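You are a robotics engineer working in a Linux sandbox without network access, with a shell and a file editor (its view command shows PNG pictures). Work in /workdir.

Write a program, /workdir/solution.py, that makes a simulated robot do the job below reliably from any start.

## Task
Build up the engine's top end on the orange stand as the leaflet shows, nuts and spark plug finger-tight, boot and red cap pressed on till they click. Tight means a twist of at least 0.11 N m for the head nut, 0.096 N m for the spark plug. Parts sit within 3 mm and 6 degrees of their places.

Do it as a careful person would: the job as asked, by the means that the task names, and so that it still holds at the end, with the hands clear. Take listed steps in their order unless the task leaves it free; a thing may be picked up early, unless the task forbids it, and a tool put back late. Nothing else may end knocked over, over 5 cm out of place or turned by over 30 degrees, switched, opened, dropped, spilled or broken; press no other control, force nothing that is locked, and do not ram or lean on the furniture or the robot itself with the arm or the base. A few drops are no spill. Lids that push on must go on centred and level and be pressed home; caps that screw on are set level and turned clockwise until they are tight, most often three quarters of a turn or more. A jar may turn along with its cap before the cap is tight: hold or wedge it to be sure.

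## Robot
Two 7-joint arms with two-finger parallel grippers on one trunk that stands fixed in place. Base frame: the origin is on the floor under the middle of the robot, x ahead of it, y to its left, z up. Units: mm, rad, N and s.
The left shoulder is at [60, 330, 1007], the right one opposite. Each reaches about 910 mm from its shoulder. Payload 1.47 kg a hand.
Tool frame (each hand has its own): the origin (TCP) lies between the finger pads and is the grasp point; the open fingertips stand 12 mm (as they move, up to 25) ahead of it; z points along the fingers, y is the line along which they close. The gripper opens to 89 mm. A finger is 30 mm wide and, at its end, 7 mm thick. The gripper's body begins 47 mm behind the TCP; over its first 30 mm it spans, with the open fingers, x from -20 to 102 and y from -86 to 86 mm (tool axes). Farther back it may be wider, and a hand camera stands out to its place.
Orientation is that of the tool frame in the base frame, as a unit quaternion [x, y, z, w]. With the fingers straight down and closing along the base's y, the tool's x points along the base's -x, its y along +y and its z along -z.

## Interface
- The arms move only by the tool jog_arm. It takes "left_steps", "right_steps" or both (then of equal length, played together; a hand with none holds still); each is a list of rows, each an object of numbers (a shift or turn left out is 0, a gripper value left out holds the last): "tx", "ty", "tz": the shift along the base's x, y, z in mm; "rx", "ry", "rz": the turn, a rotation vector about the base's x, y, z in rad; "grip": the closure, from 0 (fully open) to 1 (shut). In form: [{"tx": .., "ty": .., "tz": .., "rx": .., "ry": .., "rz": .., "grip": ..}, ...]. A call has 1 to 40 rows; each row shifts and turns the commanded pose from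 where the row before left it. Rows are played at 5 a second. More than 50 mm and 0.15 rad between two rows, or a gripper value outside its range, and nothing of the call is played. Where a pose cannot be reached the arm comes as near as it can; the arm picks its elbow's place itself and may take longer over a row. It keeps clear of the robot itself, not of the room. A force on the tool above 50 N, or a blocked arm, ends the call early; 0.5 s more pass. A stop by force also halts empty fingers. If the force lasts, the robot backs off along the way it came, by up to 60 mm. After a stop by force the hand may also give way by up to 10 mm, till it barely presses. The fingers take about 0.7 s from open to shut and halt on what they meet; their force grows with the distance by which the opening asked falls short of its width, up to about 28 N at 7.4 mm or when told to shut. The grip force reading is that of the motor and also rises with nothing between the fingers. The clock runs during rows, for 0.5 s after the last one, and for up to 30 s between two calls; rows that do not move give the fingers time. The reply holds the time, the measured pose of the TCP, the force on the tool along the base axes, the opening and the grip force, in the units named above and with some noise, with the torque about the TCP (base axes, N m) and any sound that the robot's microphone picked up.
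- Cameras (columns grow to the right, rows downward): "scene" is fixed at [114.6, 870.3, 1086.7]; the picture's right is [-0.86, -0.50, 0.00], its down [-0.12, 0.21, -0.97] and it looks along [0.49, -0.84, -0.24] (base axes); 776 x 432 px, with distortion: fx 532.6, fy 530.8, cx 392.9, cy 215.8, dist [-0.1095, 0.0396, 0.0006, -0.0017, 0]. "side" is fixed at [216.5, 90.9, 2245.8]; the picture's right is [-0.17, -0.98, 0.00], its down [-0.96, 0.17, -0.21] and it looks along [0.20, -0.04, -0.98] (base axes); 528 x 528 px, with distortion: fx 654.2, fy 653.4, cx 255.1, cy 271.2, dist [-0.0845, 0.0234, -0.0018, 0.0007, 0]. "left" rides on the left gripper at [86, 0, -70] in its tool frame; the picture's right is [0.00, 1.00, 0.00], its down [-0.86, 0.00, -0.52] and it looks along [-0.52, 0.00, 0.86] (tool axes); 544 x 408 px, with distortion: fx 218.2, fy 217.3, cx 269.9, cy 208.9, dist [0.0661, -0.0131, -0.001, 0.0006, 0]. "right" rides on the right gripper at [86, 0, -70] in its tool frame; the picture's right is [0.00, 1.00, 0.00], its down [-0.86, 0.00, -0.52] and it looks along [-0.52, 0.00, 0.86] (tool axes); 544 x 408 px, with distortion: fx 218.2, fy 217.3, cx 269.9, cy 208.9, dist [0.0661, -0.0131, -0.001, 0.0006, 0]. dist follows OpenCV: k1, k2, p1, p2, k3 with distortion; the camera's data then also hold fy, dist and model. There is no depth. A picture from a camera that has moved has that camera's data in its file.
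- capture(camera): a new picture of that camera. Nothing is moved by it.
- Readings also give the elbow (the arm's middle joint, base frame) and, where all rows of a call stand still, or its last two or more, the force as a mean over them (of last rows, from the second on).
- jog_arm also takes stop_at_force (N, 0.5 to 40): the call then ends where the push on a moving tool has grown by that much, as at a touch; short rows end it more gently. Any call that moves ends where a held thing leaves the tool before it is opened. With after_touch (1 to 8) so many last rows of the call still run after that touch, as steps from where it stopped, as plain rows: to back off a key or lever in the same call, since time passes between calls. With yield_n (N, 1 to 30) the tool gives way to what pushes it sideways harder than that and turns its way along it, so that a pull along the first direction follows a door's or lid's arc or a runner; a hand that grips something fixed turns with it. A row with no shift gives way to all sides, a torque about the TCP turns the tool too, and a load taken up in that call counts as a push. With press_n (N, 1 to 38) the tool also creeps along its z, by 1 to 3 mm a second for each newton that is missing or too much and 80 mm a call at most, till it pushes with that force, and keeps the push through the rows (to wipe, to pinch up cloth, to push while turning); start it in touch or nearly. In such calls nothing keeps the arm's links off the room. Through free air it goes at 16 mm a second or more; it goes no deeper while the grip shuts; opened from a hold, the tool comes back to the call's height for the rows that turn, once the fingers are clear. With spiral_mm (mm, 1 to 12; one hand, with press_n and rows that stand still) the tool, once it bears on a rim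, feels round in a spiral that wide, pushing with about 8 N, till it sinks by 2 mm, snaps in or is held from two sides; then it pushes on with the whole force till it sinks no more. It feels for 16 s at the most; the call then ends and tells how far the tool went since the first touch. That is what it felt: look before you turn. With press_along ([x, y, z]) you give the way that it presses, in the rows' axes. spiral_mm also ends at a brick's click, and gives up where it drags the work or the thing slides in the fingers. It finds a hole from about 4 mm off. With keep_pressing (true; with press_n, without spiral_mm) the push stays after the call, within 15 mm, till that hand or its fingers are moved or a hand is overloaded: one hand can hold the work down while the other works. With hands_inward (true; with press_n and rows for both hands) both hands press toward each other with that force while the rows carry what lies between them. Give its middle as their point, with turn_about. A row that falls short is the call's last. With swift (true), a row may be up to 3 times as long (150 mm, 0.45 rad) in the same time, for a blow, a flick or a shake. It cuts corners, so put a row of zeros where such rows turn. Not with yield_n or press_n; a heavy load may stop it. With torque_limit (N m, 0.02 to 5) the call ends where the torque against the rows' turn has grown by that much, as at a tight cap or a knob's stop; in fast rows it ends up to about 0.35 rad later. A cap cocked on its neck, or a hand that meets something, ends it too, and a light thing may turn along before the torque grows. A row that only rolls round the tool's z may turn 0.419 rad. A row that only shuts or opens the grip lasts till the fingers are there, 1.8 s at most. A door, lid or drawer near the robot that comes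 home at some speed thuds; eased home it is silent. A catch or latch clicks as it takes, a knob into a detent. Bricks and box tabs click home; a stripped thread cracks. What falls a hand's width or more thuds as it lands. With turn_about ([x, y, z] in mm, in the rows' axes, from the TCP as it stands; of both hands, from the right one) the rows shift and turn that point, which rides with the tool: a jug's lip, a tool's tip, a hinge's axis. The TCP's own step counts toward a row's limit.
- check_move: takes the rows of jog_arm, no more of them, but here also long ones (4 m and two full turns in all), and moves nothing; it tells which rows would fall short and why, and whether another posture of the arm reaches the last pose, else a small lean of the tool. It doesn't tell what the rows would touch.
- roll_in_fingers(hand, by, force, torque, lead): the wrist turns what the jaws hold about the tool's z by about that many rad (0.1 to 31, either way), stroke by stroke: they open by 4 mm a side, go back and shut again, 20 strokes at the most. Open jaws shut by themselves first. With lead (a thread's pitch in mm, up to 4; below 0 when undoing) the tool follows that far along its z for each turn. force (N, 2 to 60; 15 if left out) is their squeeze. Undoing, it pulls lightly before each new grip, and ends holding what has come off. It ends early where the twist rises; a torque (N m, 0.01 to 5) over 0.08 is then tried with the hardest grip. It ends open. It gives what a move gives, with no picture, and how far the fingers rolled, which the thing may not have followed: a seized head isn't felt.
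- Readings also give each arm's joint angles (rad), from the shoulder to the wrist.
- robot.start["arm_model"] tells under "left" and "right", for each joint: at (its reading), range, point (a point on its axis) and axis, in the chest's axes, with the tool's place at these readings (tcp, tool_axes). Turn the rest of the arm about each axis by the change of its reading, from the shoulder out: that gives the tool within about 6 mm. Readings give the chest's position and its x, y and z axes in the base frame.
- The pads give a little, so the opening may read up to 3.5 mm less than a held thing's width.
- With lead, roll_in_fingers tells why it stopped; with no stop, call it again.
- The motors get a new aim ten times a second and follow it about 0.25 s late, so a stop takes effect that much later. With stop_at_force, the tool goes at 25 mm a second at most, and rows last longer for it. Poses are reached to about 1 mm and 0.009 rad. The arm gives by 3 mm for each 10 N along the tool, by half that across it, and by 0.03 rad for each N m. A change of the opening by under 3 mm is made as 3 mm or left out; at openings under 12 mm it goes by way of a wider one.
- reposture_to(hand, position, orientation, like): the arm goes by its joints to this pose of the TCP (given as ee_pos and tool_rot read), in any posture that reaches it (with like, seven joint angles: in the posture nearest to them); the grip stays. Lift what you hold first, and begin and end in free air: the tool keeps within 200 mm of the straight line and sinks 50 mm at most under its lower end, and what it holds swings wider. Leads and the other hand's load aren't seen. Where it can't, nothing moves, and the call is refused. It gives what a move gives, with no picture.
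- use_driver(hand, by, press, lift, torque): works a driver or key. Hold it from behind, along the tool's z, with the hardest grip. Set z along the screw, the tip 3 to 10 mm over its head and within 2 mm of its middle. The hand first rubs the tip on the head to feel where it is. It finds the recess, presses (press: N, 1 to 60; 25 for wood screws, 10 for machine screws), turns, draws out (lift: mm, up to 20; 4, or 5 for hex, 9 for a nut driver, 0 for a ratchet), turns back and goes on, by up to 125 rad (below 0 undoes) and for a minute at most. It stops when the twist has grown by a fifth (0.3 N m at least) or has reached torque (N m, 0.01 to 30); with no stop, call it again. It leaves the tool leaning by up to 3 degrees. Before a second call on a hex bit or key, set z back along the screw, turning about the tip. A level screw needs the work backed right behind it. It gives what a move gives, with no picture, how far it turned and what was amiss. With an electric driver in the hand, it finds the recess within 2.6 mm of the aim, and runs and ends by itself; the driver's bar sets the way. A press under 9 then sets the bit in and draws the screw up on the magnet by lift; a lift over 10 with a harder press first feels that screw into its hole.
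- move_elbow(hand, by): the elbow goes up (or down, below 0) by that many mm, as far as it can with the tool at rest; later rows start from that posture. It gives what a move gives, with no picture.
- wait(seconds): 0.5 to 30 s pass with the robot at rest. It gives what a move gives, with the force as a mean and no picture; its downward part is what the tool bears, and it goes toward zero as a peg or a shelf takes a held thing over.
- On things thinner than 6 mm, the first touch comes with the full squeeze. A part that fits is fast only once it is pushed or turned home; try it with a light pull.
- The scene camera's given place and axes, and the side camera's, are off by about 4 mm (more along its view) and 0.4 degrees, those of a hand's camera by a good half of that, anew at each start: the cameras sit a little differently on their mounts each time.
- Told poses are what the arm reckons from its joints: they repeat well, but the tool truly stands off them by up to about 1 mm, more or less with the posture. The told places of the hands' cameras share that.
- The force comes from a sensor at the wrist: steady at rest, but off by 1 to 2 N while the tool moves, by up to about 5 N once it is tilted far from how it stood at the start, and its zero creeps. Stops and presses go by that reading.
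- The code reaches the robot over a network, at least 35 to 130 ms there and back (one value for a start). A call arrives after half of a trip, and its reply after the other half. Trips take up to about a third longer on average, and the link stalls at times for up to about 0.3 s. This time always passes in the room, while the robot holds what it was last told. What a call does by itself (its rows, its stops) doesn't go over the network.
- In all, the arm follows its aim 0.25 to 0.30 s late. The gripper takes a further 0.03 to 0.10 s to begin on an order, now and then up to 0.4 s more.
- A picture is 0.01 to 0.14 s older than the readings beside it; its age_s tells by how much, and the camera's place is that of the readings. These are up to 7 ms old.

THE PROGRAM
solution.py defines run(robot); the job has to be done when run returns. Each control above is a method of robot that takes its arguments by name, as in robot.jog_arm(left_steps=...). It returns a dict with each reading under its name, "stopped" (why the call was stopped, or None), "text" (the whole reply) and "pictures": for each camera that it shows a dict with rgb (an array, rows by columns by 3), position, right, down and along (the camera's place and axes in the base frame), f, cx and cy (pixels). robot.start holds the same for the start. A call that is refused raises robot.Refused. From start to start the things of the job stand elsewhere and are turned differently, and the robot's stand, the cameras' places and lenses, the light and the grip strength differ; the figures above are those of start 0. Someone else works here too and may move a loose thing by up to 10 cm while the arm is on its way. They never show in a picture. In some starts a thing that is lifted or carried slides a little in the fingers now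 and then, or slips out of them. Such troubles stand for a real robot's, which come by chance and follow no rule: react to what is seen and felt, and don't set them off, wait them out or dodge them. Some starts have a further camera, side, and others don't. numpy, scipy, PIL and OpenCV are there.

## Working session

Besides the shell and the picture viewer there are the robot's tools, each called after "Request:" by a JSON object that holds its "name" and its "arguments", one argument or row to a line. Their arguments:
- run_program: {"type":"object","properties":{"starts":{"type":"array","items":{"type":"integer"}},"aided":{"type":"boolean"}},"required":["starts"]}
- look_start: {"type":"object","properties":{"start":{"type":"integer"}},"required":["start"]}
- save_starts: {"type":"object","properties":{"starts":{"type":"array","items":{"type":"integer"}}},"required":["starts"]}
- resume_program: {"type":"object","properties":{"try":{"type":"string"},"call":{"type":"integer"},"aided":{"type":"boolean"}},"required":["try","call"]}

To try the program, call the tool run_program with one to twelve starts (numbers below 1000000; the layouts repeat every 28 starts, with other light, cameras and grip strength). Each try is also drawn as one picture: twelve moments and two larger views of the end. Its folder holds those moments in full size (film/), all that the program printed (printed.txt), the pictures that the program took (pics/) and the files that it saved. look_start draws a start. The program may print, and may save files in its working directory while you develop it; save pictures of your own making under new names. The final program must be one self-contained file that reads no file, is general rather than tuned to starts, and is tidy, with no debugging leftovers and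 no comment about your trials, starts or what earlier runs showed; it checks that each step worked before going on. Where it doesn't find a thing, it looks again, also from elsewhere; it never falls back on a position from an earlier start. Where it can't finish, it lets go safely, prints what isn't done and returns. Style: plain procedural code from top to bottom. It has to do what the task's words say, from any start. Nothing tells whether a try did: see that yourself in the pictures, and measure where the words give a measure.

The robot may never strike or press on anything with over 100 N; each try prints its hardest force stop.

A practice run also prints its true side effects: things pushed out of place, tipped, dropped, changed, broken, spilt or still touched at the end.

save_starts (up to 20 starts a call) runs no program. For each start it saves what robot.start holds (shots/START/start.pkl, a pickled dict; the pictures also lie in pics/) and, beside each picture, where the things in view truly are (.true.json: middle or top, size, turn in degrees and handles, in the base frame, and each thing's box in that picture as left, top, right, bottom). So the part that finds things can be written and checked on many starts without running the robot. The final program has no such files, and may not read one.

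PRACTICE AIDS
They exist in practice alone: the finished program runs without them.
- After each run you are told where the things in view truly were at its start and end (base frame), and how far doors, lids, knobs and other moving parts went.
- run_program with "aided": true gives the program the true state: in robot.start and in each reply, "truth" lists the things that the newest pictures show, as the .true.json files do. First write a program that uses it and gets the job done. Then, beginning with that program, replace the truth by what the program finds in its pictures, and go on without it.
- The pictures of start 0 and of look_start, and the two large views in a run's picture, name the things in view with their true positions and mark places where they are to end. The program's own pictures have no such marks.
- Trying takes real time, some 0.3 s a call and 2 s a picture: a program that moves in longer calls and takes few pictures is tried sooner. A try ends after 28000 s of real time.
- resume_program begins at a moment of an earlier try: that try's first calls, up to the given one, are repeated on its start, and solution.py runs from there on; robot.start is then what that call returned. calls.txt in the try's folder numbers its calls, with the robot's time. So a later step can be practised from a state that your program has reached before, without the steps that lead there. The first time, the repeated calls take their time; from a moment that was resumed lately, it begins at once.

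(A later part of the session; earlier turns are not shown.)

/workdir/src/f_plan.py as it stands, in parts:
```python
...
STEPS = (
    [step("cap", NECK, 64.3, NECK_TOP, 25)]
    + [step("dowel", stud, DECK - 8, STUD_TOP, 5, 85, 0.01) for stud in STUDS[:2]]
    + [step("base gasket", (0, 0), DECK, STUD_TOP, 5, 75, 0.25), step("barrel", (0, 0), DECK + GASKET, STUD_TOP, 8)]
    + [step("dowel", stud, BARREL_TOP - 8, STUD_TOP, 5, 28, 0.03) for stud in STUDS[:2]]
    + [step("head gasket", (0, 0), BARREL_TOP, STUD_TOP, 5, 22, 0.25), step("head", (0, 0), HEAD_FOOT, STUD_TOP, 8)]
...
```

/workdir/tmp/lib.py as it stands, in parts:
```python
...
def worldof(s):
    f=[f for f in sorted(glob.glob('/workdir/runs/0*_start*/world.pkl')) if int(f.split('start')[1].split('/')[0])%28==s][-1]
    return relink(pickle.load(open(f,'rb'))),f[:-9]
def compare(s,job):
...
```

Request:
{"name": "run_program", "arguments": {
  "starts": [13,14,15,16,17,18,19,20,21,22,23,24],
  "aided": true
}}

```text
start 13: the program ran to its end; ended at 42 s after 37 calls; force stops 0; side effects: none; picture: runs/019_start13/film.png
truly, at the start (base frame, mm): crankcase middle [592.0, 34.0, 823.0], turned -87.0 degrees; base gasket middle [593.0, 393.0, 755.0], turned -107.0 degrees; cylinder barrel middle [613.0, 198.0, 779.0], turned -37.0 degrees; hollow dowel middle [460.0, 222.0, 757.0], turned -21.0 degrees; hollow dowel middle [609.0, 300.0, 757.0], turned -156.0 degrees; hollow dowel middle [521.0, 226.0, 757.0], turned -72.0 degrees; hollow dowel middle [514.0, 150.0, 757.0], turned -37.0 degrees; head gasket middle [650.0, -308.0, 758.0], turned -19.0 degrees; cylinder head middle [601.0, -194.0, 762.0], turned 3.0 degrees; copper washer middle [493.0, -140.0, 758.0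], turned -86.0 degrees; copper washer middle [498.0, -200.0, 758.0], turned -86.0 degrees; copper washer middle [503.0, -260.0, 758.0], turned -86.0 degrees; copper washer middle [507.0, -320.0, 758.0], turned -86.0 degrees; head nut middle [515.0, -70.0, 746.0], turned 63.0 degrees; head nut middle [371.0, -256.0, 746.0], turned 9.0 degrees; head nut middle [421.0, -226.0, 755.0], turned 21.0 degrees
truly, at the end (base frame, mm): crankcase middle [592.0, 34.0, 823.0], turned -87.0 degrees; base gasket middle [593.0, 393.0, 755.0], turned -107.0 degrees; cylinder barrel middle [613.0, 198.0, 779.0], turned -37.0 degrees; hollow dowel middle [460.0, 222.0, 757.0], turned -21.0 degrees; hollow dowel middle [609.0, 300.0, 757.0], turned -156.0 degrees; hollow dowel middle [521.0, 226.0, 757.0], turned -72.0 degrees; hollow dowel middle [514.0, 150.0, 757.0], turned -37.0 degrees; head gasket middle [650.0, -308.0, 758.0], turned -19.0 degrees; cylinder head middle [601.0, -194.0, 762.0], turned 3.0 degrees; copper washer middle [493.0, -140.0, 758.0], turned -86.0 degrees; copper washer middle [498.0, -200.0, 758.0], turned -86.0 degrees; copper washer middle [503.0, -260.0, 758.0], turned -86.0 degrees; copper washer middle [507.0, -320.0, 758.0], turned -86.0 degrees; head nut middle [515.0, -70.0, 746.0], turned 63.0 degrees; head nut middle [371.0, -256.0, 746.0], turned 9.0 degrees; head nut middle [421.0, -226.0, 755.0], turned 21.0 degrees
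stopped: survey only
not done: cap, dowel, dowel, base gasket, barrel, dowel, dowel, head gasket, head, washer, washer, washer, washer, nut, nut, nut, nut, plug, boot

start 14: the program ran to its end; ended at 41 s after 37 calls; force stops 0; side effects: none; picture: runs/019_start14/film.png
truly, at the start (base frame, mm): crankcase middle [625.0, 126.0, 823.0], turned -103.0 degrees; base gasket middle [683.0, 481.0, 755.0], turned 169.0 degrees; cylinder barrel middle [697.0, 330.0, 779.0], turned -70.0 degrees; hollow dowel middle [551.0, 496.0, 757.0], turned -26.0 degrees; hollow dowel middle [523.0, 502.0, 757.0], turned 8.0 degrees; hollow dowel middle [622.0, 232.0, 748.0], turned -172.0 degrees; hollow dowel middle [563.0, 412.0, 757.0], turned -39.0 degrees; head gasket middle [632.0, -201.0, 758.0], turned 104.0 degrees; cylinder head middle [712.0, -62.0, 762.0], turned -90.0 degrees; copper washer middle [605.0, -32.0, 758.0], turned -90.0 degrees; copper washer middle [605.0, -92.0, 758.0], turned -90.0 degrees; copper washer middle [605.0, -152.0, 758.0], turned -90.0 degrees; head nut middle [492.0, 115.0, 746.0], turned -80.0 degrees; head nut middle [775.0, -188.0, 755.0], turned -141.0 degrees; head nut middle [646.0, -125.0, 755.0], turned -93.0 degrees; head nut middle [730.0, -291.0, 751.0], turned -28.0 degrees
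truly, at the end (base frame, mm): crankcase middle [625.0, 126.0, 823.0], turned -103.0 degrees; base gasket middle [683.0, 481.0, 755.0], turned 169.0 degrees; cylinder barrel middle [697.0, 330.0, 779.0], turned -70.0 degrees; hollow dowel middle [551.0, 496.0, 757.0], turned -26.0 degrees; hollow dowel middle [523.0, 502.0, 757.0], turned 8.0 degrees; hollow dowel middle [622.0, 232.0, 748.0], turned -172.0 degrees; hollow dowel middle [563.0, 412.0, 757.0], turned -39.0 degrees; head gasket middle [632.0, -201.0, 758.0], turned 104.0 degrees; cylinder head middle [712.0, -62.0, 762.0], turned -90.0 degrees; copper washer middle [605.0, -32.0, 758.0], turned -90.0 degrees; copper washer middle [605.0, -92.0, 758.0], turned -90.0 degrees; copper washer middle [605.0, -152.0, 758.0], turned -90.0 degrees; copper washer middle [605.0, -212.0, 759.0], turned -90.0 degrees; head nut middle [492.0, 115.0, 746.0], turned -80.0 degrees; head nut middle [775.0, -188.0, 755.0], turned -141.0 degrees; head nut middle [646.0, -125.0, 755.0], turned -93.0 degrees
stopped: survey only
not done: cap, dowel, dowel, base gasket, barrel, dowel, dowel, head gasket, head, washer, washer, washer, washer, nut, nut, nut, nut, plug, boot

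start 15: the program ran to its end; ended at 43 s after 37 calls; force stops 0; side effects: none; picture: runs/019_start15/film.png
truly, at the start (base frame, mm): crankcase middle [559.0, 22.0, 823.0], turned -86.0 degrees; base gasket middle [566.0, 351.0, 756.0], turned -12.0 degrees; cylinder barrel middle [620.0, 180.0, 779.0], turned -97.0 degrees; hollow dowel middle [431.0, 450.0, 748.0], turned 117.0 degrees; hollow dowel middle [533.0, 151.0, 757.0], turned -170.0 degrees; hollow dowel middle [381.0, 388.0, 748.0], turned -74.0 degrees; hollow dowel middle [633.0, 437.0, 757.0], turned -179.0 degrees; head gasket middle [661.0, -334.0, 755.0], turned 174.0 degrees; cylinder head middle [620.0, -184.0, 762.0], turned 54.0 degrees; copper washer middle [505.0, -132.0, 758.0], turned -90.0 degrees; copper washer middle [505.0, -192.0, 758.0], turned -90.0 degrees; copper washer middle [505.0, -252.0, 758.0], turned -90.0 degrees; copper washer middle [505.0, -312.0, 758.0], turned -90.0 degrees; head nut middle [440.0, 35.0, 746.0], turned -46.0 degrees; head nut middle [444.0, -325.0, 755.0], turned -102.0 degrees; head nut middle [380.0, -404.0, 746.0], turned -63.0 degrees
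truly, at the end (base frame, mm): crankcase middle [559.0, 22.0, 823.0], turned -86.0 degrees; base gasket middle [566.0, 351.0, 756.0], turned -12.0 degrees; cylinder barrel middle [620.0, 180.0, 779.0], turned -97.0 degrees; hollow dowel middle [431.0, 450.0, 748.0], turned 117.0 degrees; hollow dowel middle [533.0, 151.0, 757.0], turned -170.0 degrees; hollow dowel middle [381.0, 388.0, 748.0], turned -74.0 degrees; hollow dowel middle [633.0, 437.0, 757.0], turned -179.0 degrees; head gasket middle [661.0, -334.0, 755.0], turned 174.0 degrees; cylinder head middle [620.0, -184.0, 762.0], turned 54.0 degrees; copper washer middle [505.0, -132.0, 758.0], turned -90.0 degrees; copper washer middle [505.0, -192.0, 758.0], turned -90.0 degrees; copper washer middle [505.0, -252.0, 758.0], turned -90.0 degrees; copper washer middle [505.0, -312.0, 758.0], turned -90.0 degrees; head nut middle [440.0, 35.0, 746.0], turned -46.0 degrees; head nut middle [444.0, -325.0, 755.0], turned -102.0 degrees; head nut middle [380.0, -404.0, 746.0], turned -63.0 degrees
stopped: survey only
not done: cap, dowel, dowel, base gasket, barrel, dowel, dowel, head gasket, head, washer, washer, washer, washer, nut, nut, nut, nut, plug, boot

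start 16: the program ran to its end; ended at 43 s after 37 calls; force stops 0; side effects: none; picture: runs/019_start16/film.png
truly, at the start (base frame, mm): crankcase middle [604.0, 121.0, 823.0], turned -92.0 degrees; base gasket middle [615.0, 467.0, 758.0], turned -90.0 degrees; cylinder barrel middle [593.0, 289.0, 779.0], turned -71.0 degrees; hollow dowel middle [383.0, 400.0, 748.0], turned -21.0 degrees; hollow dowel middle [539.0, 449.0, 757.0], turned -29.0 degrees; hollow dowel middle [597.0, 391.0, 757.0], turned -156.0 degrees; hollow dowel middle [501.0, 336.0, 757.0], turned -11.0 degrees; head gasket middle [674.0, -245.0, 751.0], turned 158.0 degrees; cylinder head middle [597.0, -90.0, 762.0], turned -139.0 degrees; copper washer middle [503.0, -33.0, 758.0], turned -93.0 degrees; copper washer middle [500.0, -93.0, 758.0], turned -93.0 degrees; copper washer middle [497.0, -153.0, 758.0], turned -93.0 degrees; copper washer middle [494.0, -213.0, 758.0], turned -93.0 degrees; head nut middle [444.0, 173.0, 746.0], turned 126.0 degrees; head nut middle [386.0, -76.0, 755.0], turned 54.0 degrees; head nut middle [419.0, -212.0, 756.0], turned -13.0 degrees
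truly, at the end (base frame, mm): crankcase middle [604.0, 121.0, 823.0], turned -92.0 degrees; base gasket middle [615.0, 467.0, 758.0], turned -90.0 degrees; cylinder barrel middle [593.0, 289.0, 779.0], turned -71.0 degrees; hollow dowel middle [383.0, 400.0, 748.0], turned -21.0 degrees; hollow dowel middle [539.0, 449.0, 757.0], turned -29.0 degrees; hollow dowel middle [597.0, 391.0, 757.0], turned -156.0 degrees; hollow dowel middle [501.0, 336.0, 757.0], turned -11.0 degrees; head gasket middle [674.0, -245.0, 751.0], turned 158.0 degrees; cylinder head middle [597.0, -90.0, 762.0], turned -139.0 degrees; copper washer middle [503.0, -33.0, 758.0], turned -93.0 degrees; copper washer middle [500.0, -93.0, 758.0], turned -93.0 degrees; copper washer middle [497.0, -153.0, 758.0], turned -93.0 degrees; copper washer middle [494.0, -213.0, 758.0], turned -93.0 degrees; head nut middle [444.0, 173.0, 746.0], turned 126.0 degrees; head nut middle [386.0, -76.0, 755.0], turned 54.0 degrees; head nut middle [419.0, -212.0, 756.0], turned -13.0 degrees
stopped: survey only
not done: cap, dowel, dowel, base gasket, barrel, dowel, dowel, head gasket, head, washer, washer, washer, washer, nut, nut, nut, nut, plug, boot

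start 17: the program ran to its end; ended at 88 s after 71 calls; force stops 0; side effects: none; picture: runs/019_start17/film.png
truly, at the start (base frame, mm): crankcase middle [683.0, 33.0, 823.0], turned -18.0 degrees; base gasket middle [715.0, 367.0, 758.0], turned -90.0 degrees; cylinder barrel middle [685.0, 241.0, 779.0], turned -83.0 degrees; hollow dowel middle [529.0, 180.0, 757.0], turned 172.0 degrees; hollow dowel middle [481.0, 179.0, 748.0], turned -75.0 degrees; hollow dowel middle [628.0, 373.0, 757.0], turned -33.0 degrees; hollow dowel middle [613.0, 429.0, 757.0], turned 169.0 degrees; head gasket middle [695.0, -355.0, 755.0], turned 158.0 degrees; cylinder head middle [572.0, -389.0, 762.0], turned 1.0 degrees; copper washer middle [601.0, -136.0, 758.0], turned -88.0 degrees; copper washer middle [602.0, -196.0, 758.0], turned -88.0 degrees; copper washer middle [604.0, -256.0, 758.0], turned -88.0 degrees; copper washer middle [606.0, -316.0, 758.0], turned -88.0 degrees; head nut middle [547.0, -95.0, 755.0], turned -8.0 degrees; head nut middle [565.0, -174.0, 755.0], turned 118.0 degrees; head nut middle [478.0, -221.0, 746.0], turned -173.0 degrees
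truly, at the end (base frame, mm): crankcase middle [683.0, 33.0, 823.0], turned -18.0 degrees; base gasket middle [715.0, 367.0, 758.0], turned -90.0 degrees; cylinder barrel middle [685.0, 241.0, 779.0], turned -83.0 degrees; hollow dowel middle [529.0, 180.0, 757.0], turned 172.0 degrees; hollow dowel middle [481.0, 179.0, 748.0], turned -75.0 degrees; hollow dowel middle [628.0, 373.0, 757.0], turned -33.0 degrees; hollow dowel middle [613.0, 429.0, 757.0], turned 169.0 degrees; head gasket middle [695.0, -355.0, 755.0], turned 158.0 degrees; cylinder head middle [572.0, -389.0, 762.0], turned 1.0 degrees; copper washer middle [601.0, -136.0, 758.0], turned -88.0 degrees; copper washer middle [602.0, -196.0, 758.0], turned -88.0 degrees; copper washer middle [604.0, -256.0, 758.0], turned -88.0 degrees; copper washer middle [606.0, -316.0, 758.0], turned -88.0 degrees; head nut middle [547.0, -95.0, 755.0], turned -8.0 degrees; head nut middle [565.0, -174.0, 755.0], turned 118.0 degrees; head nut middle [478.0, -221.0, 746.0], turned -173.0 degrees
stopped: survey only
not done: cap, dowel, dowel, base gasket, barrel, dowel, dowel, head gasket, head, washer, washer, washer, washer, nut, nut, nut, nut, plug, boot

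start 18: the program ran to its end; ended at 42 s after 37 calls; force stops 0; side effects: none; picture: runs/019_start18/film.png
truly, at the start (base frame, mm): crankcase middle [669.0, 29.0, 823.0], turned -86.0 degrees; base gasket middle [715.0, 367.0, 758.0], turned -90.0 degrees; cylinder barrel middle [681.0, 201.0, 779.0], turned -32.0 degrees; hollow dowel middle [564.0, 272.0, 757.0], turned 26.0 degrees; hollow dowel middle [560.0, 189.0, 757.0], turned -69.0 degrees; hollow dowel middle [608.0, 420.0, 757.0], turned 39.0 degrees; hollow dowel middle [649.0, 460.0, 746.0], turned 179.0 degrees; head gasket middle [630.0, -369.0, 754.0], turned 40.0 degrees; cylinder head middle [716.0, -184.0, 762.0], turned -102.0 degrees; copper washer middle [608.0, -144.0, 758.0], turned -88.0 degrees; copper washer middle [611.0, -204.0, 758.0], turned -88.0 degrees; copper washer middle [613.0, -264.0, 758.0], turned -88.0 degrees; copper washer middle [615.0, -323.0, 759.0], turned -89.0 degrees; head nut middle [578.0, -109.0, 755.0], turned -38.0 degrees; head nut middle [714.0, -351.0, 755.0], turned 103.0 degrees; head nut middle [516.0, -249.0, 755.0], turned 15.0 degrees
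truly, at the end (base frame, mm): crankcase middle [669.0, 29.0, 823.0], turned -86.0 degrees; base gasket middle [715.0, 367.0, 758.0], turned -90.0 degrees; cylinder barrel middle [681.0, 201.0, 779.0], turned -32.0 degrees; hollow dowel middle [564.0, 272.0, 757.0], turned 26.0 degrees; hollow dowel middle [560.0, 189.0, 757.0], turned -69.0 degrees; hollow dowel middle [608.0, 420.0, 757.0], turned 39.0 degrees; hollow dowel middle [649.0, 460.0, 746.0], turned 179.0 degrees; head gasket middle [630.0, -369.0, 754.0], turned 40.0 degrees; cylinder head middle [716.0, -184.0, 762.0], turned -102.0 degrees; copper washer middle [608.0, -144.0, 758.0], turned -88.0 degrees; copper washer middle [611.0, -204.0, 758.0], turned -88.0 degrees; copper washer middle [613.0, -264.0, 758.0], turned -88.0 degrees; copper washer middle [615.0, -323.0, 759.0], turned -89.0 degrees; head nut middle [578.0, -109.0, 755.0], turned -38.0 degrees; head nut middle [714.0, -351.0, 755.0], turned 103.0 degrees; head nut middle [516.0, -249.0, 755.0], turned 15.0 degrees
stopped: survey only
not done: cap, dowel, dowel, base gasket, barrel, dowel, dowel, head gasket, head, washer, washer, washer, washer, nut, nut, nut, nut, plug, boot

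start 19: the program ran to its end; ended at 44 s after 37 calls; force stops 0; side effects: none; picture: runs/019_start19/film.png
truly, at the start (base frame, mm): crankcase middle [717.0, 127.0, 823.0], turned -78.0 degrees; base gasket middle [641.0, 459.0, 756.0], turned -70.0 degrees; cylinder barrel middle [682.0, 329.0, 779.0], turned -93.0 degrees; hollow dowel middle [536.0, 554.0, 746.0], turned -180.0 degrees; hollow dowel middle [572.0, 552.0, 746.0], turned -174.0 degrees; hollow dowel middle [632.0, 551.0, 748.0], turned 156.0 degrees; hollow dowel middle [483.0, 530.0, 748.0], turned 154.0 degrees; head gasket middle [680.0, -186.0, 755.0], turned 20.0 degrees; cylinder head middle [712.0, -62.0, 762.0], turned -90.0 degrees; copper washer middle [605.0, -32.0, 758.0], turned -90.0 degrees; copper washer middle [605.0, -92.0, 758.0], turned -90.0 degrees; copper washer middle [605.0, -152.0, 758.0], turned -90.0 degrees; copper washer middle [605.0, -212.0, 758.0], turned -90.0 degrees; head nut middle [504.0, 101.0, 746.0], turned 124.0 degrees; head nut middle [505.0, -139.0, 755.0], turned 132.0 degrees; head nut middle [752.0, -294.0, 746.0], turned 92.0 degrees
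truly, at the end (base frame, mm): crankcase middle [717.0, 127.0, 823.0], turned -78.0 degrees; base gasket middle [641.0, 459.0, 756.0], turned -70.0 degrees; cylinder barrel middle [682.0, 329.0, 779.0], turned -93.0 degrees; hollow dowel middle [536.0, 554.0, 746.0], turned -180.0 degrees; hollow dowel middle [572.0, 552.0, 746.0], turned -174.0 degrees; hollow dowel middle [632.0, 551.0, 748.0], turned 156.0 degrees; hollow dowel middle [483.0, 530.0, 748.0], turned 154.0 degrees; head gasket middle [680.0, -186.0, 755.0], turned 20.0 degrees; cylinder head middle [712.0, -62.0, 762.0], turned -90.0 degrees; copper washer middle [605.0, -32.0, 758.0], turned -90.0 degrees; copper washer middle [605.0, -92.0, 758.0], turned -90.0 degrees; copper washer middle [605.0, -152.0, 758.0], turned -90.0 degrees; copper washer middle [605.0, -212.0, 758.0], turned -90.0 degrees; head nut middle [504.0, 101.0, 746.0], turned 124.0 degrees; head nut middle [505.0, -139.0, 755.0], turned 132.0 degrees; head nut middle [752.0, -294.0, 746.0], turned 92.0 degrees
stopped: survey only
not done: cap, dowel, dowel, base gasket, barrel, dowel, dowel, head gasket, head, washer, washer, washer, washer, nut, nut, nut, nut, plug, boot

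start 20: the program ran to its end; ended at 45 s after 37 calls; force stops 0; side effects: none; picture: runs/019_start20/film.png
truly, at the start (base frame, mm): crankcase middle [667.0, 138.0, 823.0], turned -92.0 degrees; base gasket middle [664.0, 477.0, 758.0], turned -91.0 degrees; cylinder barrel middle [684.0, 297.0, 779.0], turned 91.0 degrees; hollow dowel middle [486.0, 301.0, 757.0], turned 10.0 degrees; hollow dowel middle [544.0, 266.0, 757.0], turned -66.0 degrees; hollow dowel middle [542.0, 516.0, 757.0], turned -29.0 degrees; hollow dowel middle [485.0, 247.0, 748.0], turned 61.0 degrees; head gasket middle [630.0, -162.0, 755.0], turned -3.0 degrees; cylinder head middle [653.0, -48.0, 762.0], turned -85.0 degrees; copper washer middle [544.0, -27.0, 758.0], turned -85.0 degrees; copper washer middle [548.0, -86.0, 758.0], turned -85.0 degrees; copper washer middle [553.0, -146.0, 758.0], turned -85.0 degrees; copper washer middle [558.0, -206.0, 758.0], turned -85.0 degrees; head nut middle [464.0, 87.0, 746.0], turned -154.0 degrees; head nut middle [729.0, -194.0, 755.0], turned -172.0 degrees; head nut middle [432.0, -209.0, 752.0], turned 112.0 degrees
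truly, at the end (base frame, mm): crankcase middle [667.0, 138.0, 823.0], turned -92.0 degrees; base gasket middle [664.0, 477.0, 758.0], turned -91.0 degrees; cylinder barrel middle [684.0, 297.0, 779.0], turned 91.0 degrees; hollow dowel middle [486.0, 301.0, 757.0], turned 10.0 degrees; hollow dowel middle [544.0, 266.0, 757.0], turned -66.0 degrees; hollow dowel middle [485.0, 247.0, 748.0], turned 61.0 degrees; head gasket middle [630.0, -162.0, 755.0], turned -3.0 degrees; cylinder head middle [653.0, -48.0, 762.0], turned -85.0 degrees; copper washer middle [544.0, -27.0, 758.0], turned -85.0 degrees; copper washer middle [548.0, -86.0, 758.0], turned -85.0 degrees; copper washer middle [553.0, -146.0, 758.0], turned -85.0 degrees; copper washer middle [558.0, -206.0, 758.0], turned -85.0 degrees; head nut middle [464.0, 87.0, 746.0], turned -154.0 degrees; head nut middle [729.0, -194.0, 755.0], turned -172.0 degrees; head nut middle [432.0, -209.0, 752.0], turned 112.0 degrees; head nut middle [580.0, -57.0, 755.0], turned 57.0 degrees
stopped: survey only
not done: cap, dowel, dowel, base gasket, barrel, dowel, dowel, head gasket, head, washer, washer, washer, washer, nut, nut, nut, nut, plug, boot

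start 21: the program ran to its end; ended at 43 s after 37 calls; force stops 0; side effects: none; picture: runs/019_start21/film.png
truly, at the start (base frame, mm): crankcase middle [619.0, 29.0, 823.0], turned -101.0 degrees; base gasket middle [571.0, 375.0, 757.0], turned 12.0 degrees; cylinder barrel middle [612.0, 216.0, 779.0], turned -90.0 degrees; hollow dowel middle [422.0, 122.0, 746.0], turned 177.0 degrees; hollow dowel middle [484.0, 239.0, 757.0], turned -169.0 degrees; hollow dowel middle [467.0, 317.0, 757.0], turned 147.0 degrees; hollow dowel middle [372.0, 276.0, 746.0], turned 102.0 degrees; head gasket middle [481.0, -384.0, 750.0], turned -75.0 degrees; cylinder head middle [576.0, -161.0, 762.0], turned -93.0 degrees; copper washer middle [509.0, -136.0, 758.0], turned -93.0 degrees; copper washer middle [506.0, -195.0, 758.0], turned -93.0 degrees; copper washer middle [503.0, -255.0, 758.0], turned -93.0 degrees; copper washer middle [499.0, -315.0, 758.0], turned -93.0 degrees; head nut middle [429.0, 51.0, 746.0], turned 94.0 degrees; head nut middle [615.0, -342.0, 755.0], turned -149.0 degrees; head nut middle [591.0, -249.0, 755.0], turned 50.0 degrees
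truly, at the end (base frame, mm): crankcase middle [619.0, 29.0, 823.0], turned -101.0 degrees; base gasket middle [571.0, 375.0, 757.0], turned 12.0 degrees; cylinder barrel middle [612.0, 216.0, 779.0], turned -90.0 degrees; hollow dowel middle [422.0, 122.0, 746.0], turned 177.0 degrees; hollow dowel middle [484.0, 239.0, 757.0], turned -169.0 degrees; hollow dowel middle [467.0, 317.0, 757.0], turned 147.0 degrees; hollow dowel middle [372.0, 276.0, 746.0], turned 102.0 degrees; head gasket middle [481.0, -384.0, 750.0], turned -75.0 degrees; cylinder head middle [576.0, -161.0, 762.0], turned -93.0 degrees; copper washer middle [509.0, -136.0, 758.0], turned -93.0 degrees; copper washer middle [506.0, -195.0, 758.0], turned -93.0 degrees; copper washer middle [503.0, -255.0, 758.0], turned -93.0 degrees; copper washer middle [499.0, -315.0, 758.0], turned -93.0 degrees; head nut middle [429.0, 51.0, 746.0], turned 94.0 degrees; head nut middle [615.0, -342.0, 755.0], turned -149.0 degrees; head nut middle [591.0, -249.0, 755.0], turned 50.0 degrees
stopped: survey only
not done: cap, dowel, dowel, base gasket, barrel, dowel, dowel, head gasket, head, washer, washer, washer, washer, nut, nut, nut, nut, plug, boot

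start 22: the program ran to its end; ended at 42 s after 37 calls; force stops 0; side effects: none; picture: runs/019_start22/film.png
truly, at the start (base frame, mm): crankcase middle [681.0, 185.0, 823.0], turned -83.0 degrees; base gasket middle [652.0, 587.0, 751.0], turned -100.0 degrees; cylinder barrel middle [712.0, 383.0, 779.0], turned -173.0 degrees; hollow dowel middle [573.0, 502.0, 757.0], turned 56.0 degrees; hollow dowel middle [541.0, 506.0, 757.0], turned 42.0 degrees; hollow dowel middle [531.0, 455.0, 757.0], turned -75.0 degrees; hollow dowel middle [580.0, 569.0, 757.0], turned 105.0 degrees; head gasket middle [683.0, -197.0, 755.0], turned -89.0 degrees; cylinder head middle [695.0, -31.0, 762.0], turned -154.0 degrees; copper washer middle [611.0, 6.0, 758.0], turned -92.0 degrees; copper washer middle [609.0, -54.0, 758.0], turned -92.0 degrees; copper washer middle [607.0, -114.0, 758.0], turned -92.0 degrees; copper washer middle [605.0, -174.0, 758.0], turned -92.0 degrees; head nut middle [523.0, 126.0, 746.0], turned -86.0 degrees; head nut middle [571.0, -11.0, 755.0], turned -144.0 degrees; head nut middle [534.0, -49.0, 756.0], turned -23.0 degrees
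truly, at the end (base frame, mm): crankcase middle [681.0, 185.0, 823.0], turned -83.0 degrees; base gasket middle [652.0, 587.0, 751.0], turned -100.0 degrees; cylinder barrel middle [712.0, 383.0, 779.0], turned -173.0 degrees; hollow dowel middle [573.0, 502.0, 757.0], turned 56.0 degrees; hollow dowel middle [541.0, 506.0, 757.0], turned 42.0 degrees; hollow dowel middle [531.0, 455.0, 757.0], turned -75.0 degrees; hollow dowel middle [580.0, 569.0, 757.0], turned 105.0 degrees; head gasket middle [683.0, -197.0, 755.0], turned -89.0 degrees; cylinder head middle [695.0, -31.0, 762.0], turned -154.0 degrees; copper washer middle [611.0, 6.0, 758.0], turned -92.0 degrees; copper washer middle [609.0, -54.0, 758.0], turned -92.0 degrees; copper washer middle [607.0, -114.0, 758.0], turned -92.0 degrees; copper washer middle [605.0, -174.0, 758.0], turned -92.0 degrees; head nut middle [523.0, 126.0, 746.0], turned -86.0 degrees; head nut middle [571.0, -11.0, 755.0], turned -144.0 degrees; head nut middle [534.0, -49.0, 756.0], turned -23.0 degrees
stopped: survey only
not done: cap, dowel, dowel, base gasket, barrel, dowel, dowel, head gasket, head, washer, washer, washer, washer, nut, nut, nut, nut, plug, boot

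start 23: the program ran to its end; ended at 42 s after 37 calls; force stops 0; side effects: none; picture: runs/019_start23/film.png
truly, at the start (base frame, mm): crankcase middle [760.0, 91.0, 823.0], turned -91.0 degrees; base gasket middle [690.0, 455.0, 754.0], turned -145.0 degrees; cylinder barrel middle [826.0, 242.0, 779.0], turned -172.0 degrees; hollow dowel middle [649.0, 229.0, 757.0], turned 91.0 degrees; hollow dowel middle [623.0, 316.0, 757.0], turned -142.0 degrees; hollow dowel middle [591.0, 197.0, 757.0], turned 48.0 degrees; hollow dowel middle [618.0, 369.0, 757.0], turned 157.0 degrees; head gasket middle [775.0, -312.0, 754.0], turned -33.0 degrees; cylinder head middle [744.0, -135.0, 762.0], turned -88.0 degrees; copper washer middle [655.0, -82.0, 758.0], turned -90.0 degrees; copper washer middle [655.0, -142.0, 758.0], turned -90.0 degrees; copper washer middle [655.0, -202.0, 758.0], turned -90.0 degrees; copper washer middle [655.0, -262.0, 758.0], turned -90.0 degrees; head nut middle [765.0, -52.0, 755.0], turned 15.0 degrees; head nut middle [526.0, -293.0, 746.0], turned -150.0 degrees; head nut middle [669.0, -315.0, 755.0], turned -110.0 degrees
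truly, at the end (base frame, mm): crankcase middle [760.0, 91.0, 823.0], turned -91.0 degrees; base gasket middle [690.0, 455.0, 754.0], turned -145.0 degrees; cylinder barrel middle [826.0, 242.0, 779.0], turned -172.0 degrees; hollow dowel middle [649.0, 229.0, 757.0], turned 91.0 degrees; hollow dowel middle [623.0, 316.0, 757.0], turned -142.0 degrees; hollow dowel middle [591.0, 197.0, 757.0], turned 48.0 degrees; hollow dowel middle [618.0, 369.0, 757.0], turned 157.0 degrees; head gasket middle [775.0, -312.0, 754.0], turned -33.0 degrees; cylinder head middle [744.0, -135.0, 762.0], turned -88.0 degrees; copper washer middle [655.0, -82.0, 758.0], turned -90.0 degrees; copper washer middle [655.0, -142.0, 758.0], turned -90.0 degrees; copper washer middle [655.0, -202.0, 758.0], turned -90.0 degrees; copper washer middle [655.0, -262.0, 758.0], turned -90.0 degrees; head nut middle [765.0, -52.0, 755.0], turned 15.0 degrees; head nut middle [526.0, -293.0, 746.0], turned -150.0 degrees; head nut middle [669.0, -315.0, 755.0], turned -110.0 degrees
stopped: survey only
not done: cap, dowel, dowel, base gasket, barrel, dowel, dowel, head gasket, head, washer, washer, washer, washer, nut, nut, nut, nut, plug, boot

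start 24: the program ran to its end; ended at 27 s after 30 calls; force stops 0; side effects: none; picture: runs/019_start24/film.png
truly, at the start (base frame, mm): crankcase middle [505.0, 40.0, 823.0], turned 92.0 degrees; base gasket middle [606.0, 376.0, 758.0], turned -54.0 degrees; cylinder barrel middle [657.0, 192.0, 779.0], turned 11.0 degrees; hollow dowel middle [381.0, 210.0, 746.0], turned -92.0 degrees; hollow dowel middle [483.0, 337.0, 757.0], turned 84.0 degrees; hollow dowel middle [471.0, 424.0, 757.0], turned 100.0 degrees; hollow dowel middle [400.0, 320.0, 757.0], turned -122.0 degrees; head gasket middle [607.0, -270.0, 758.0], turned 173.0 degrees; cylinder head middle [612.0, -162.0, 762.0], turned -90.0 degrees; copper washer middle [505.0, -132.0, 758.0], turned -90.0 degrees; copper washer middle [505.0, -192.0, 758.0], turned -90.0 degrees; copper washer middle [505.0, -252.0, 758.0], turned -90.0 degrees; copper washer middle [505.0, -312.0, 758.0], turned -90.0 degrees; head nut middle [389.0, 8.0, 746.0], turned 177.0 degrees; head nut middle [663.0, -370.0, 755.0], turned 176.0 degrees; head nut middle [413.0, -313.0, 755.0], turned 129.0 degrees
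truly, at the end (base frame, mm): crankcase middle [505.0, 40.0, 823.0], turned 92.0 degrees; base gasket middle [606.0, 376.0, 758.0], turned -54.0 degrees; cylinder barrel middle [657.0, 192.0, 779.0], turned 11.0 degrees; hollow dowel middle [381.0, 210.0, 746.0], turned -92.0 degrees; hollow dowel middle [483.0, 337.0, 757.0], turned 84.0 degrees; hollow dowel middle [471.0, 424.0, 757.0], turned 100.0 degrees; hollow dowel middle [400.0, 320.0, 757.0], turned -122.0 degrees; head gasket middle [607.0, -270.0, 758.0], turned 173.0 degrees; cylinder head middle [612.0, -162.0, 762.0], turned -90.0 degrees; copper washer middle [505.0, -132.0, 758.0], turned -90.0 degrees; copper washer middle [505.0, -192.0, 758.0], turned -90.0 degrees; copper washer middle [505.0, -252.0, 758.0], turned -90.0 degrees; copper washer middle [505.0, -312.0, 758.0], turned -90.0 degrees; head nut middle [389.0, 8.0, 746.0], turned 177.0 degrees; head nut middle [663.0, -370.0, 755.0], turned 176.0 degrees; head nut middle [413.0, -313.0, 755.0], turned 129.0 degrees
stopped: a pose is out of the arm's reach
not done: cap, dowel, dowel, base gasket, barrel, dowel, dowel, head gasket, head, washer, washer, washer, washer, nut, nut, nut, nut, plug, boot
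```

Request:
{"name": "run_program", "arguments": {
  "starts": [25,26,27,12],
  "aided": true
}}

```text
start 25: the program ran to its end; ended at 43 s after 37 calls; force stops 0; side effects: none; picture: runs/020_start25/film.png
truly, at the start (base frame, mm): crankcase middle [624.0, 76.0, 823.0], turned -105.0 degrees; base gasket middle [715.0, 417.0, 758.0], turned -90.0 degrees; cylinder barrel middle [546.0, 512.0, 776.0], turned 88.0 degrees; hollow dowel middle [640.0, 253.0, 757.0], turned -30.0 degrees; hollow dowel middle [621.0, 300.0, 757.0], turned 70.0 degrees; hollow dowel middle [640.0, 344.0, 757.0], turned -99.0 degrees; hollow dowel middle [623.0, 373.0, 757.0], turned -72.0 degrees; head gasket middle [782.0, -232.0, 752.0], turned 56.0 degrees; cylinder head middle [678.0, -107.0, 762.0], turned -93.0 degrees; copper washer middle [605.0, -82.0, 758.0], turned -90.0 degrees; copper washer middle [605.0, -142.0, 758.0], turned -90.0 degrees; copper washer middle [605.0, -202.0, 758.0], turned -90.0 degrees; copper washer middle [605.0, -262.0, 758.0], turned -90.0 degrees; head nut middle [494.0, 50.0, 746.0], turned 157.0 degrees; head nut middle [613.0, -330.0, 755.0], turned -58.0 degrees; head nut middle [636.0, -274.0, 755.0], turned -25.0 degrees
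truly, at the end (base frame, mm): crankcase middle [624.0, 76.0, 823.0], turned -105.0 degrees; base gasket middle [715.0, 417.0, 758.0], turned -90.0 degrees; cylinder barrel middle [546.0, 512.0, 776.0], turned 88.0 degrees; hollow dowel middle [640.0, 253.0, 757.0], turned -30.0 degrees; hollow dowel middle [621.0, 300.0, 757.0], turned 70.0 degrees; hollow dowel middle [640.0, 344.0, 757.0], turned -99.0 degrees; hollow dowel middle [623.0, 373.0, 757.0], turned -72.0 degrees; head gasket middle [782.0, -232.0, 752.0], turned 56.0 degrees; cylinder head middle [678.0, -107.0, 762.0], turned -93.0 degrees; copper washer middle [605.0, -82.0, 758.0], turned -90.0 degrees; copper washer middle [605.0, -142.0, 758.0], turned -90.0 degrees; copper washer middle [605.0, -202.0, 758.0], turned -90.0 degrees; copper washer middle [605.0, -262.0, 758.0], turned -90.0 degrees; head nut middle [494.0, 50.0, 746.0], turned 157.0 degrees; head nut middle [613.0, -330.0, 755.0], turned -58.0 degrees; head nut middle [636.0, -274.0, 755.0], turned -25.0 degrees
stopped: survey only
not done: cap, dowel, dowel, base gasket, barrel, dowel, dowel, head gasket, head, washer, washer, washer, washer, nut, nut, nut, nut, plug, boot

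start 26: the program ran to its end; ended at 42 s after 37 calls; force stops 0; side effects: none; picture: runs/020_start26/film.png
truly, at the start (base frame, mm): crankcase middle [706.0, 136.0, 823.0], turned 6.0 degrees; base gasket middle [759.0, 477.0, 758.0], turned -177.0 degrees; cylinder barrel middle [760.0, 345.0, 779.0], turned -89.0 degrees; hollow dowel middle [675.0, 450.0, 757.0], turned -166.0 degrees; hollow dowel middle [638.0, 352.0, 757.0], turned -171.0 degrees; hollow dowel middle [628.0, 531.0, 757.0], turned 149.0 degrees; hollow dowel middle [633.0, 476.0, 757.0], turned -148.0 degrees; head gasket middle [740.0, -242.0, 755.0], turned -113.0 degrees; cylinder head middle [755.0, -98.0, 762.0], turned 82.0 degrees; copper washer middle [650.0, -36.0, 758.0], turned -89.0 degrees; copper washer middle [651.0, -96.0, 758.0], turned -89.0 degrees; copper washer middle [652.0, -156.0, 758.0], turned -89.0 degrees; copper washer middle [653.0, -216.0, 758.0], turned -89.0 degrees; head nut middle [539.0, 154.0, 746.0], turned 117.0 degrees; head nut middle [594.0, -308.0, 746.0], turned -93.0 degrees; head nut middle [618.0, -245.0, 755.0], turned 158.0 degrees
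truly, at the end (base frame, mm): crankcase middle [706.0, 136.0, 823.0], turned 6.0 degrees; base gasket middle [759.0, 477.0, 758.0], turned -177.0 degrees; cylinder barrel middle [760.0, 345.0, 779.0], turned -89.0 degrees; hollow dowel middle [675.0, 450.0, 757.0], turned -166.0 degrees; hollow dowel middle [638.0, 352.0, 757.0], turned -171.0 degrees; hollow dowel middle [628.0, 531.0, 757.0], turned 149.0 degrees; hollow dowel middle [633.0, 476.0, 757.0], turned -148.0 degrees; head gasket middle [740.0, -242.0, 755.0], turned -113.0 degrees; cylinder head middle [755.0, -98.0, 762.0], turned 82.0 degrees; copper washer middle [650.0, -36.0, 758.0], turned -89.0 degrees; copper washer middle [651.0, -96.0, 758.0], turned -89.0 degrees; copper washer middle [652.0, -156.0, 758.0], turned -89.0 degrees; copper washer middle [653.0, -216.0, 758.0], turned -89.0 degrees; head nut middle [539.0, 154.0, 746.0], turned 117.0 degrees; head nut middle [594.0, -308.0, 746.0], turned -93.0 degrees; head nut middle [618.0, -245.0, 755.0], turned 158.0 degrees
stopped: survey only
not done: cap, dowel, dowel, base gasket, barrel, dowel, dowel, head gasket, head, washer, washer, washer, washer, nut, nut, nut, nut, plug, boot

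start 27: the program ran to its end; ended at 43 s after 37 calls; force stops 0; side effects: none; picture: runs/020_start27/film.png
truly, at the start (base frame, mm): crankcase middle [686.0, 37.0, 823.0], turned 92.0 degrees; base gasket middle [767.0, 402.0, 758.0], turned 177.0 degrees; cylinder barrel middle [759.0, 244.0, 779.0], turned -3.0 degrees; hollow dowel middle [669.0, 433.0, 757.0], turned 7.0 degrees; hollow dowel middle [567.0, 311.0, 757.0], turned 36.0 degrees; hollow dowel middle [621.0, 393.0, 757.0], turned 122.0 degrees; hollow dowel middle [553.0, 225.0, 757.0], turned -30.0 degrees; head gasket middle [675.0, -313.0, 759.0], turned 30.0 degrees; cylinder head middle [762.0, -162.0, 762.0], turned -90.0 degrees; copper washer middle [655.0, -132.0, 758.0], turned -90.0 degrees; copper washer middle [655.0, -192.0, 758.0], turned -90.0 degrees; copper washer middle [655.0, -252.0, 758.0], turned -90.0 degrees; copper washer middle [655.0, -312.0, 758.0], turned -90.0 degrees; head nut middle [734.0, -53.0, 746.0], turned -175.0 degrees; head nut middle [593.0, -281.0, 755.0], turned 83.0 degrees; head nut middle [812.0, -327.0, 755.0], turned -11.0 degrees
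truly, at the end (base frame, mm): crankcase middle [686.0, 37.0, 823.0], turned 92.0 degrees; base gasket middle [767.0, 402.0, 758.0], turned 177.0 degrees; cylinder barrel middle [759.0, 244.0, 779.0], turned -3.0 degrees; hollow dowel middle [669.0, 433.0, 757.0], turned 7.0 degrees; hollow dowel middle [567.0, 311.0, 757.0], turned 36.0 degrees; hollow dowel middle [621.0, 393.0, 757.0], turned 122.0 degrees; hollow dowel middle [553.0, 225.0, 757.0], turned -30.0 degrees; head gasket middle [675.0, -313.0, 759.0], turned 30.0 degrees; cylinder head middle [762.0, -162.0, 762.0], turned -90.0 degrees; copper washer middle [655.0, -132.0, 758.0], turned -90.0 degrees; copper washer middle [655.0, -192.0, 758.0], turned -90.0 degrees; copper washer middle [655.0, -252.0, 758.0], turned -90.0 degrees; copper washer middle [655.0, -312.0, 758.0], turned -90.0 degrees; head nut middle [734.0, -53.0, 746.0], turned -175.0 degrees; head nut middle [593.0, -281.0, 755.0], turned 83.0 degrees; head nut middle [812.0, -327.0, 755.0], turned -11.0 degrees
stopped: survey only
not done: cap, dowel, dowel, base gasket, barrel, dowel, dowel, head gasket, head, washer, washer, washer, washer, nut, nut, nut, nut, plug, boot

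start 12: the program ran to its end; ended at 41 s after 37 calls; force stops 0; side effects: none; picture: runs/020_start12/film.png
truly, at the start (base frame, mm): crankcase middle [642.0, 32.0, 823.0], turned -89.0 degrees; base gasket middle [615.0, 375.0, 758.0], turned -178.0 degrees; cylinder barrel middle [627.0, 179.0, 779.0], turned -1.0 degrees; hollow dowel middle [513.0, 169.0, 757.0], turned 59.0 degrees; hollow dowel middle [565.0, 136.0, 748.0], turned 42.0 degrees; hollow dowel middle [589.0, 303.0, 757.0], turned -104.0 degrees; hollow dowel middle [543.0, 402.0, 757.0], turned 129.0 degrees; head gasket middle [712.0, -301.0, 756.0], turned -29.0 degrees; cylinder head middle [662.0, -162.0, 762.0], turned -90.0 degrees; copper washer middle [555.0, -132.0, 758.0], turned -90.0 degrees; copper washer middle [555.0, -192.0, 758.0], turned -90.0 degrees; copper washer middle [555.0, -252.0, 758.0], turned -90.0 degrees; copper washer middle [555.0, -312.0, 758.0], turned -90.0 degrees; head nut middle [435.0, -74.0, 751.0], turned -157.0 degrees; head nut middle [496.0, -377.0, 755.0], turned 102.0 degrees; head nut middle [574.0, -402.0, 746.0], turned 112.0 degrees
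truly, at the end (base frame, mm): crankcase middle [642.0, 32.0, 823.0], turned -89.0 degrees; base gasket middle [615.0, 375.0, 758.0], turned -178.0 degrees; cylinder barrel middle [627.0, 179.0, 779.0], turned -1.0 degrees; hollow dowel middle [513.0, 169.0, 757.0], turned 59.0 degrees; hollow dowel middle [565.0, 136.0, 748.0], turned 42.0 degrees; hollow dowel middle [589.0, 303.0, 757.0], turned -104.0 degrees; hollow dowel middle [543.0, 402.0, 757.0], turned 129.0 degrees; head gasket middle [712.0, -301.0, 756.0], turned -29.0 degrees; cylinder head middle [662.0, -162.0, 762.0], turned -90.0 degrees; copper washer middle [555.0, -132.0, 758.0], turned -90.0 degrees; copper washer middle [555.0, -192.0, 758.0], turned -90.0 degrees; copper washer middle [555.0, -252.0, 758.0], turned -90.0 degrees; copper washer middle [555.0, -312.0, 758.0], turned -90.0 degrees; head nut middle [435.0, -74.0, 751.0], turned -157.0 degrees; head nut middle [496.0, -377.0, 755.0], turned 102.0 degrees; head nut middle [574.0, -402.0, 746.0], turned 112.0 degrees
stopped: survey only
not done: cap, dowel, dowel, base gasket, barrel, dowel, dowel, head gasket, head, washer, washer, washer, washer, nut, nut, nut, nut, plug, boot
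```

```bash
cd /workdir/tmp; export OMP_NUM_THREADS=1; tail -22 ../runs/019_start24/log.txt | cut -c1-330; grep search ../runs/019_start17/log.txt; cat > c1.py <<'E'
from lib import *
for s in range(12,28):
    try: job,d=worldof(s)
    except IndexError: continue
    job['to do']=STEPS;compare(s,job)
E
python c1.py
```

```text
  .6 r j27 [ 390.4 -400.3 1026.8] ln0 tw12 F [0.1, -0.1, 0.1] Mz 0.0 op 88.7 J [-0.3  1.3  0. ] 
  .12 l j26 [ 563.6   97.9 1028.1] ln31 tw13 F [0.0, 0.4, -0.2] Mz -0.02 op 88.7 J [-0.2  0.5  0.4] 
  look 1 ['find_stand']
  .15 l j7 [467.3  51.1 953.4] ln31 tw18 F [0.3, 0.1, 0.1] Mz 0.0 op 88.7 J [-0.4  0.4  0.7] 
  look 2 ['sweep']
  .18 l j9 [470.3 215.5 900.4] ln31 tw8 F [0.3, 0.0, 0.0] Mz 0.01 op 88.7 J [-0.5  0.1  0.5] 
  look 3 ['sweep']
  .21 l j9 [471.4 408.3 901.1] ln31 tw-6 F [0.4, 0.1, 0.0] Mz 0.0 op 88.7 J [-0.4  0.1  0.2] 
  look 4 ['sweep']
  SHORT left hand would fall short: row 2 (row 2: joint 2, 4 at its end (1 is at the shoulder); short by 54.0 mm and 0.035 rad; another posture of the arm reaches the last pose) [261.2 404.5 900.8] az9.4 tilt149.0
  SHORT left hand would fall short: row 2 (row 2: joint 2, 4 at its end (1 is at the shoulder); short by 54.0 mm and 0.035 rad; another posture of the arm reaches the last pose) [261.2 404.5 900.8] az9.4 tilt149.0
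  SHORT left hand would fall short: row 2, 3 (row 2: joint 4 at its end (1 is at the shoulder); short by 65.0 mm and 0.0 rad; another posture of the arm reaches the last pose) [261.2 404.5 900.8] az9.4 tilt149.0
  UNTANGLE
   .23 l j1 [471.5 407.9 921.9] ln31 tw-6 F [0.6, 0.2, -0.1] Mz 0.0 op 88.7 J [-0.4  0.2  0.2] 
   .25 l j7 [ 488.2  418.2 1026.1] ln31 tw-7 F [0.2, 0.3, -0.1] Mz 0.0 op 88.7 J [-0.3  0.6  0.1] 
   .27 l r0 [ 390.4  400.2 1026.6] ln0 tw-12 F [0.2, 0.0, -0.2] Mz 0.01 op 88.7 J [-0.2  1.3  0. ] 
  SHORT left hand would fall short: row 2 (row 2: joint 2, 4 at its end (1 is at the shoulder); short by 22.0 mm and 0.07 rad; another posture of the arm reaches the last pose) [261.2 404.5 900.8] az9.4 tilt149.0
  SHORT left hand would fall short: row 2 (row 2: joint 2, 4 at its end (1 is at the shoulder); short by 20.0 mm and 0.087 rad; another posture of the arm reaches the last pose) [261.2 404.5 900.8] az9.4 tilt149.0
  SHORT left hand would fall short: row 2, 3 (row 2: the arm would meet the robot's body; short by 20.0 mm and 0.035 rad; another posture of the arm reaches the last pose) [261.2 404.5 900.8] az9.4 tilt149.0
## stopped: a pose is out of the arm's reach
## not done: cap, dowel, dowel, base gasket, barrel, dowel, dowel, head gasket, head, washer, washer, washer, washer, nut, nut, nut, nut, plug, boot
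  search {'head': 1}
12 E[ 1.6 -0.2  0.1] a0.1 | nut 79 a179 | leaflet[ 101. -120.] | boards 2
13 E[0.1 0.1 0.4] a1.0 | nut 70 t79/90 a-178 | nut 59 d[1. 4. 5.] a-179 | nut 38 t0 | plug 41 t112 | leaflet[ 133. -195.] | boards 2
14 E[ 0.  -0.8  0.4] a-0.2 | nut 58 t67/118 a174 | plug 31 | washer 27 FALSE[868.  56. 749.] | leaflet[ 193. -148.] | boards 2
15 E[ 0.4 -0.3  0.2] a-0.2 | nut 88 a179 | leaflet[ 145. -247.] | boards 2
16 E[-1.1  0.   0.9] a-0.4 | nut 74 a-179 | nut 59 t78/90 | washer 75 d[-1. -0. -3.] | leaflet[ 112. -211.] | boards 2
17 E[ 1.3 -0.7  0.2] a0.1 | head 31 d[ 2.  0. -6.] t1/11 | nut 80 d[ 3. -1. -1.] t81/90 | nut 64 t58/90 a21 | leaflet[ 185. -210.] | boards 2
18 E[ 0.1 -0.1 -0.7] a-0.4 | dowel 41 t82/90 | leaflet[ 163. -192.] | boards 2
19 E[-0.2 -0.2 -0. ] a-0.5 | boot 83 t108 | dowel 45 t97/90 | leaflet[ 103. -177.] | boards 2
20 E[-0.7  0.2  0.4] a-0.8 | nut 81 a5 | plug 39 t110 | leaflet[ 107. -215.] | boards 2
21 E[-0.7  0.4 -0.8] a0.1 | dowel 38 | dowel 38 t82/90 | dowel 34 | leaflet[  99. -193.] | boards 2
22 E[-1.4  2.  -2.7] a0.8 | barrel 55 d[-1.  4. -2.] | nut 74 a176 | nut 39 | dowel 49 d[-3.  2. -3.] | dowel 48 d[-2.  2. -3.] | dowel 43 d[-2.  2. -3.] | leaflet[ 120. -233.] | boards 2
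23 E[-0.4  0.1 -0.7] a-0.2 | nut 71 a179 | leaflet[ 136. -264.] | boards 2
25 E[ 0.5 -0.4  0. ] a0.0 | leaflet[ 175. -150.] | boards 2
26 E[ 0.5 -0.   1.1] a0.1 | nut 76 d[ 0. -1.  3.] a-179 | nut 70 t75/90 a-175 | plug 39 | leaflet[ 183. -222.] | boards 2
27 E[-3.2  0.9 -1. ] a-0.7 | nut 71 t118 | nut 65 a176 | nut 63 a179 | nut 49 t82/90 a-174 | washer 28 FALSE[917. 158. 748.] | leaflet[ 214. -149.] | boards 2
```

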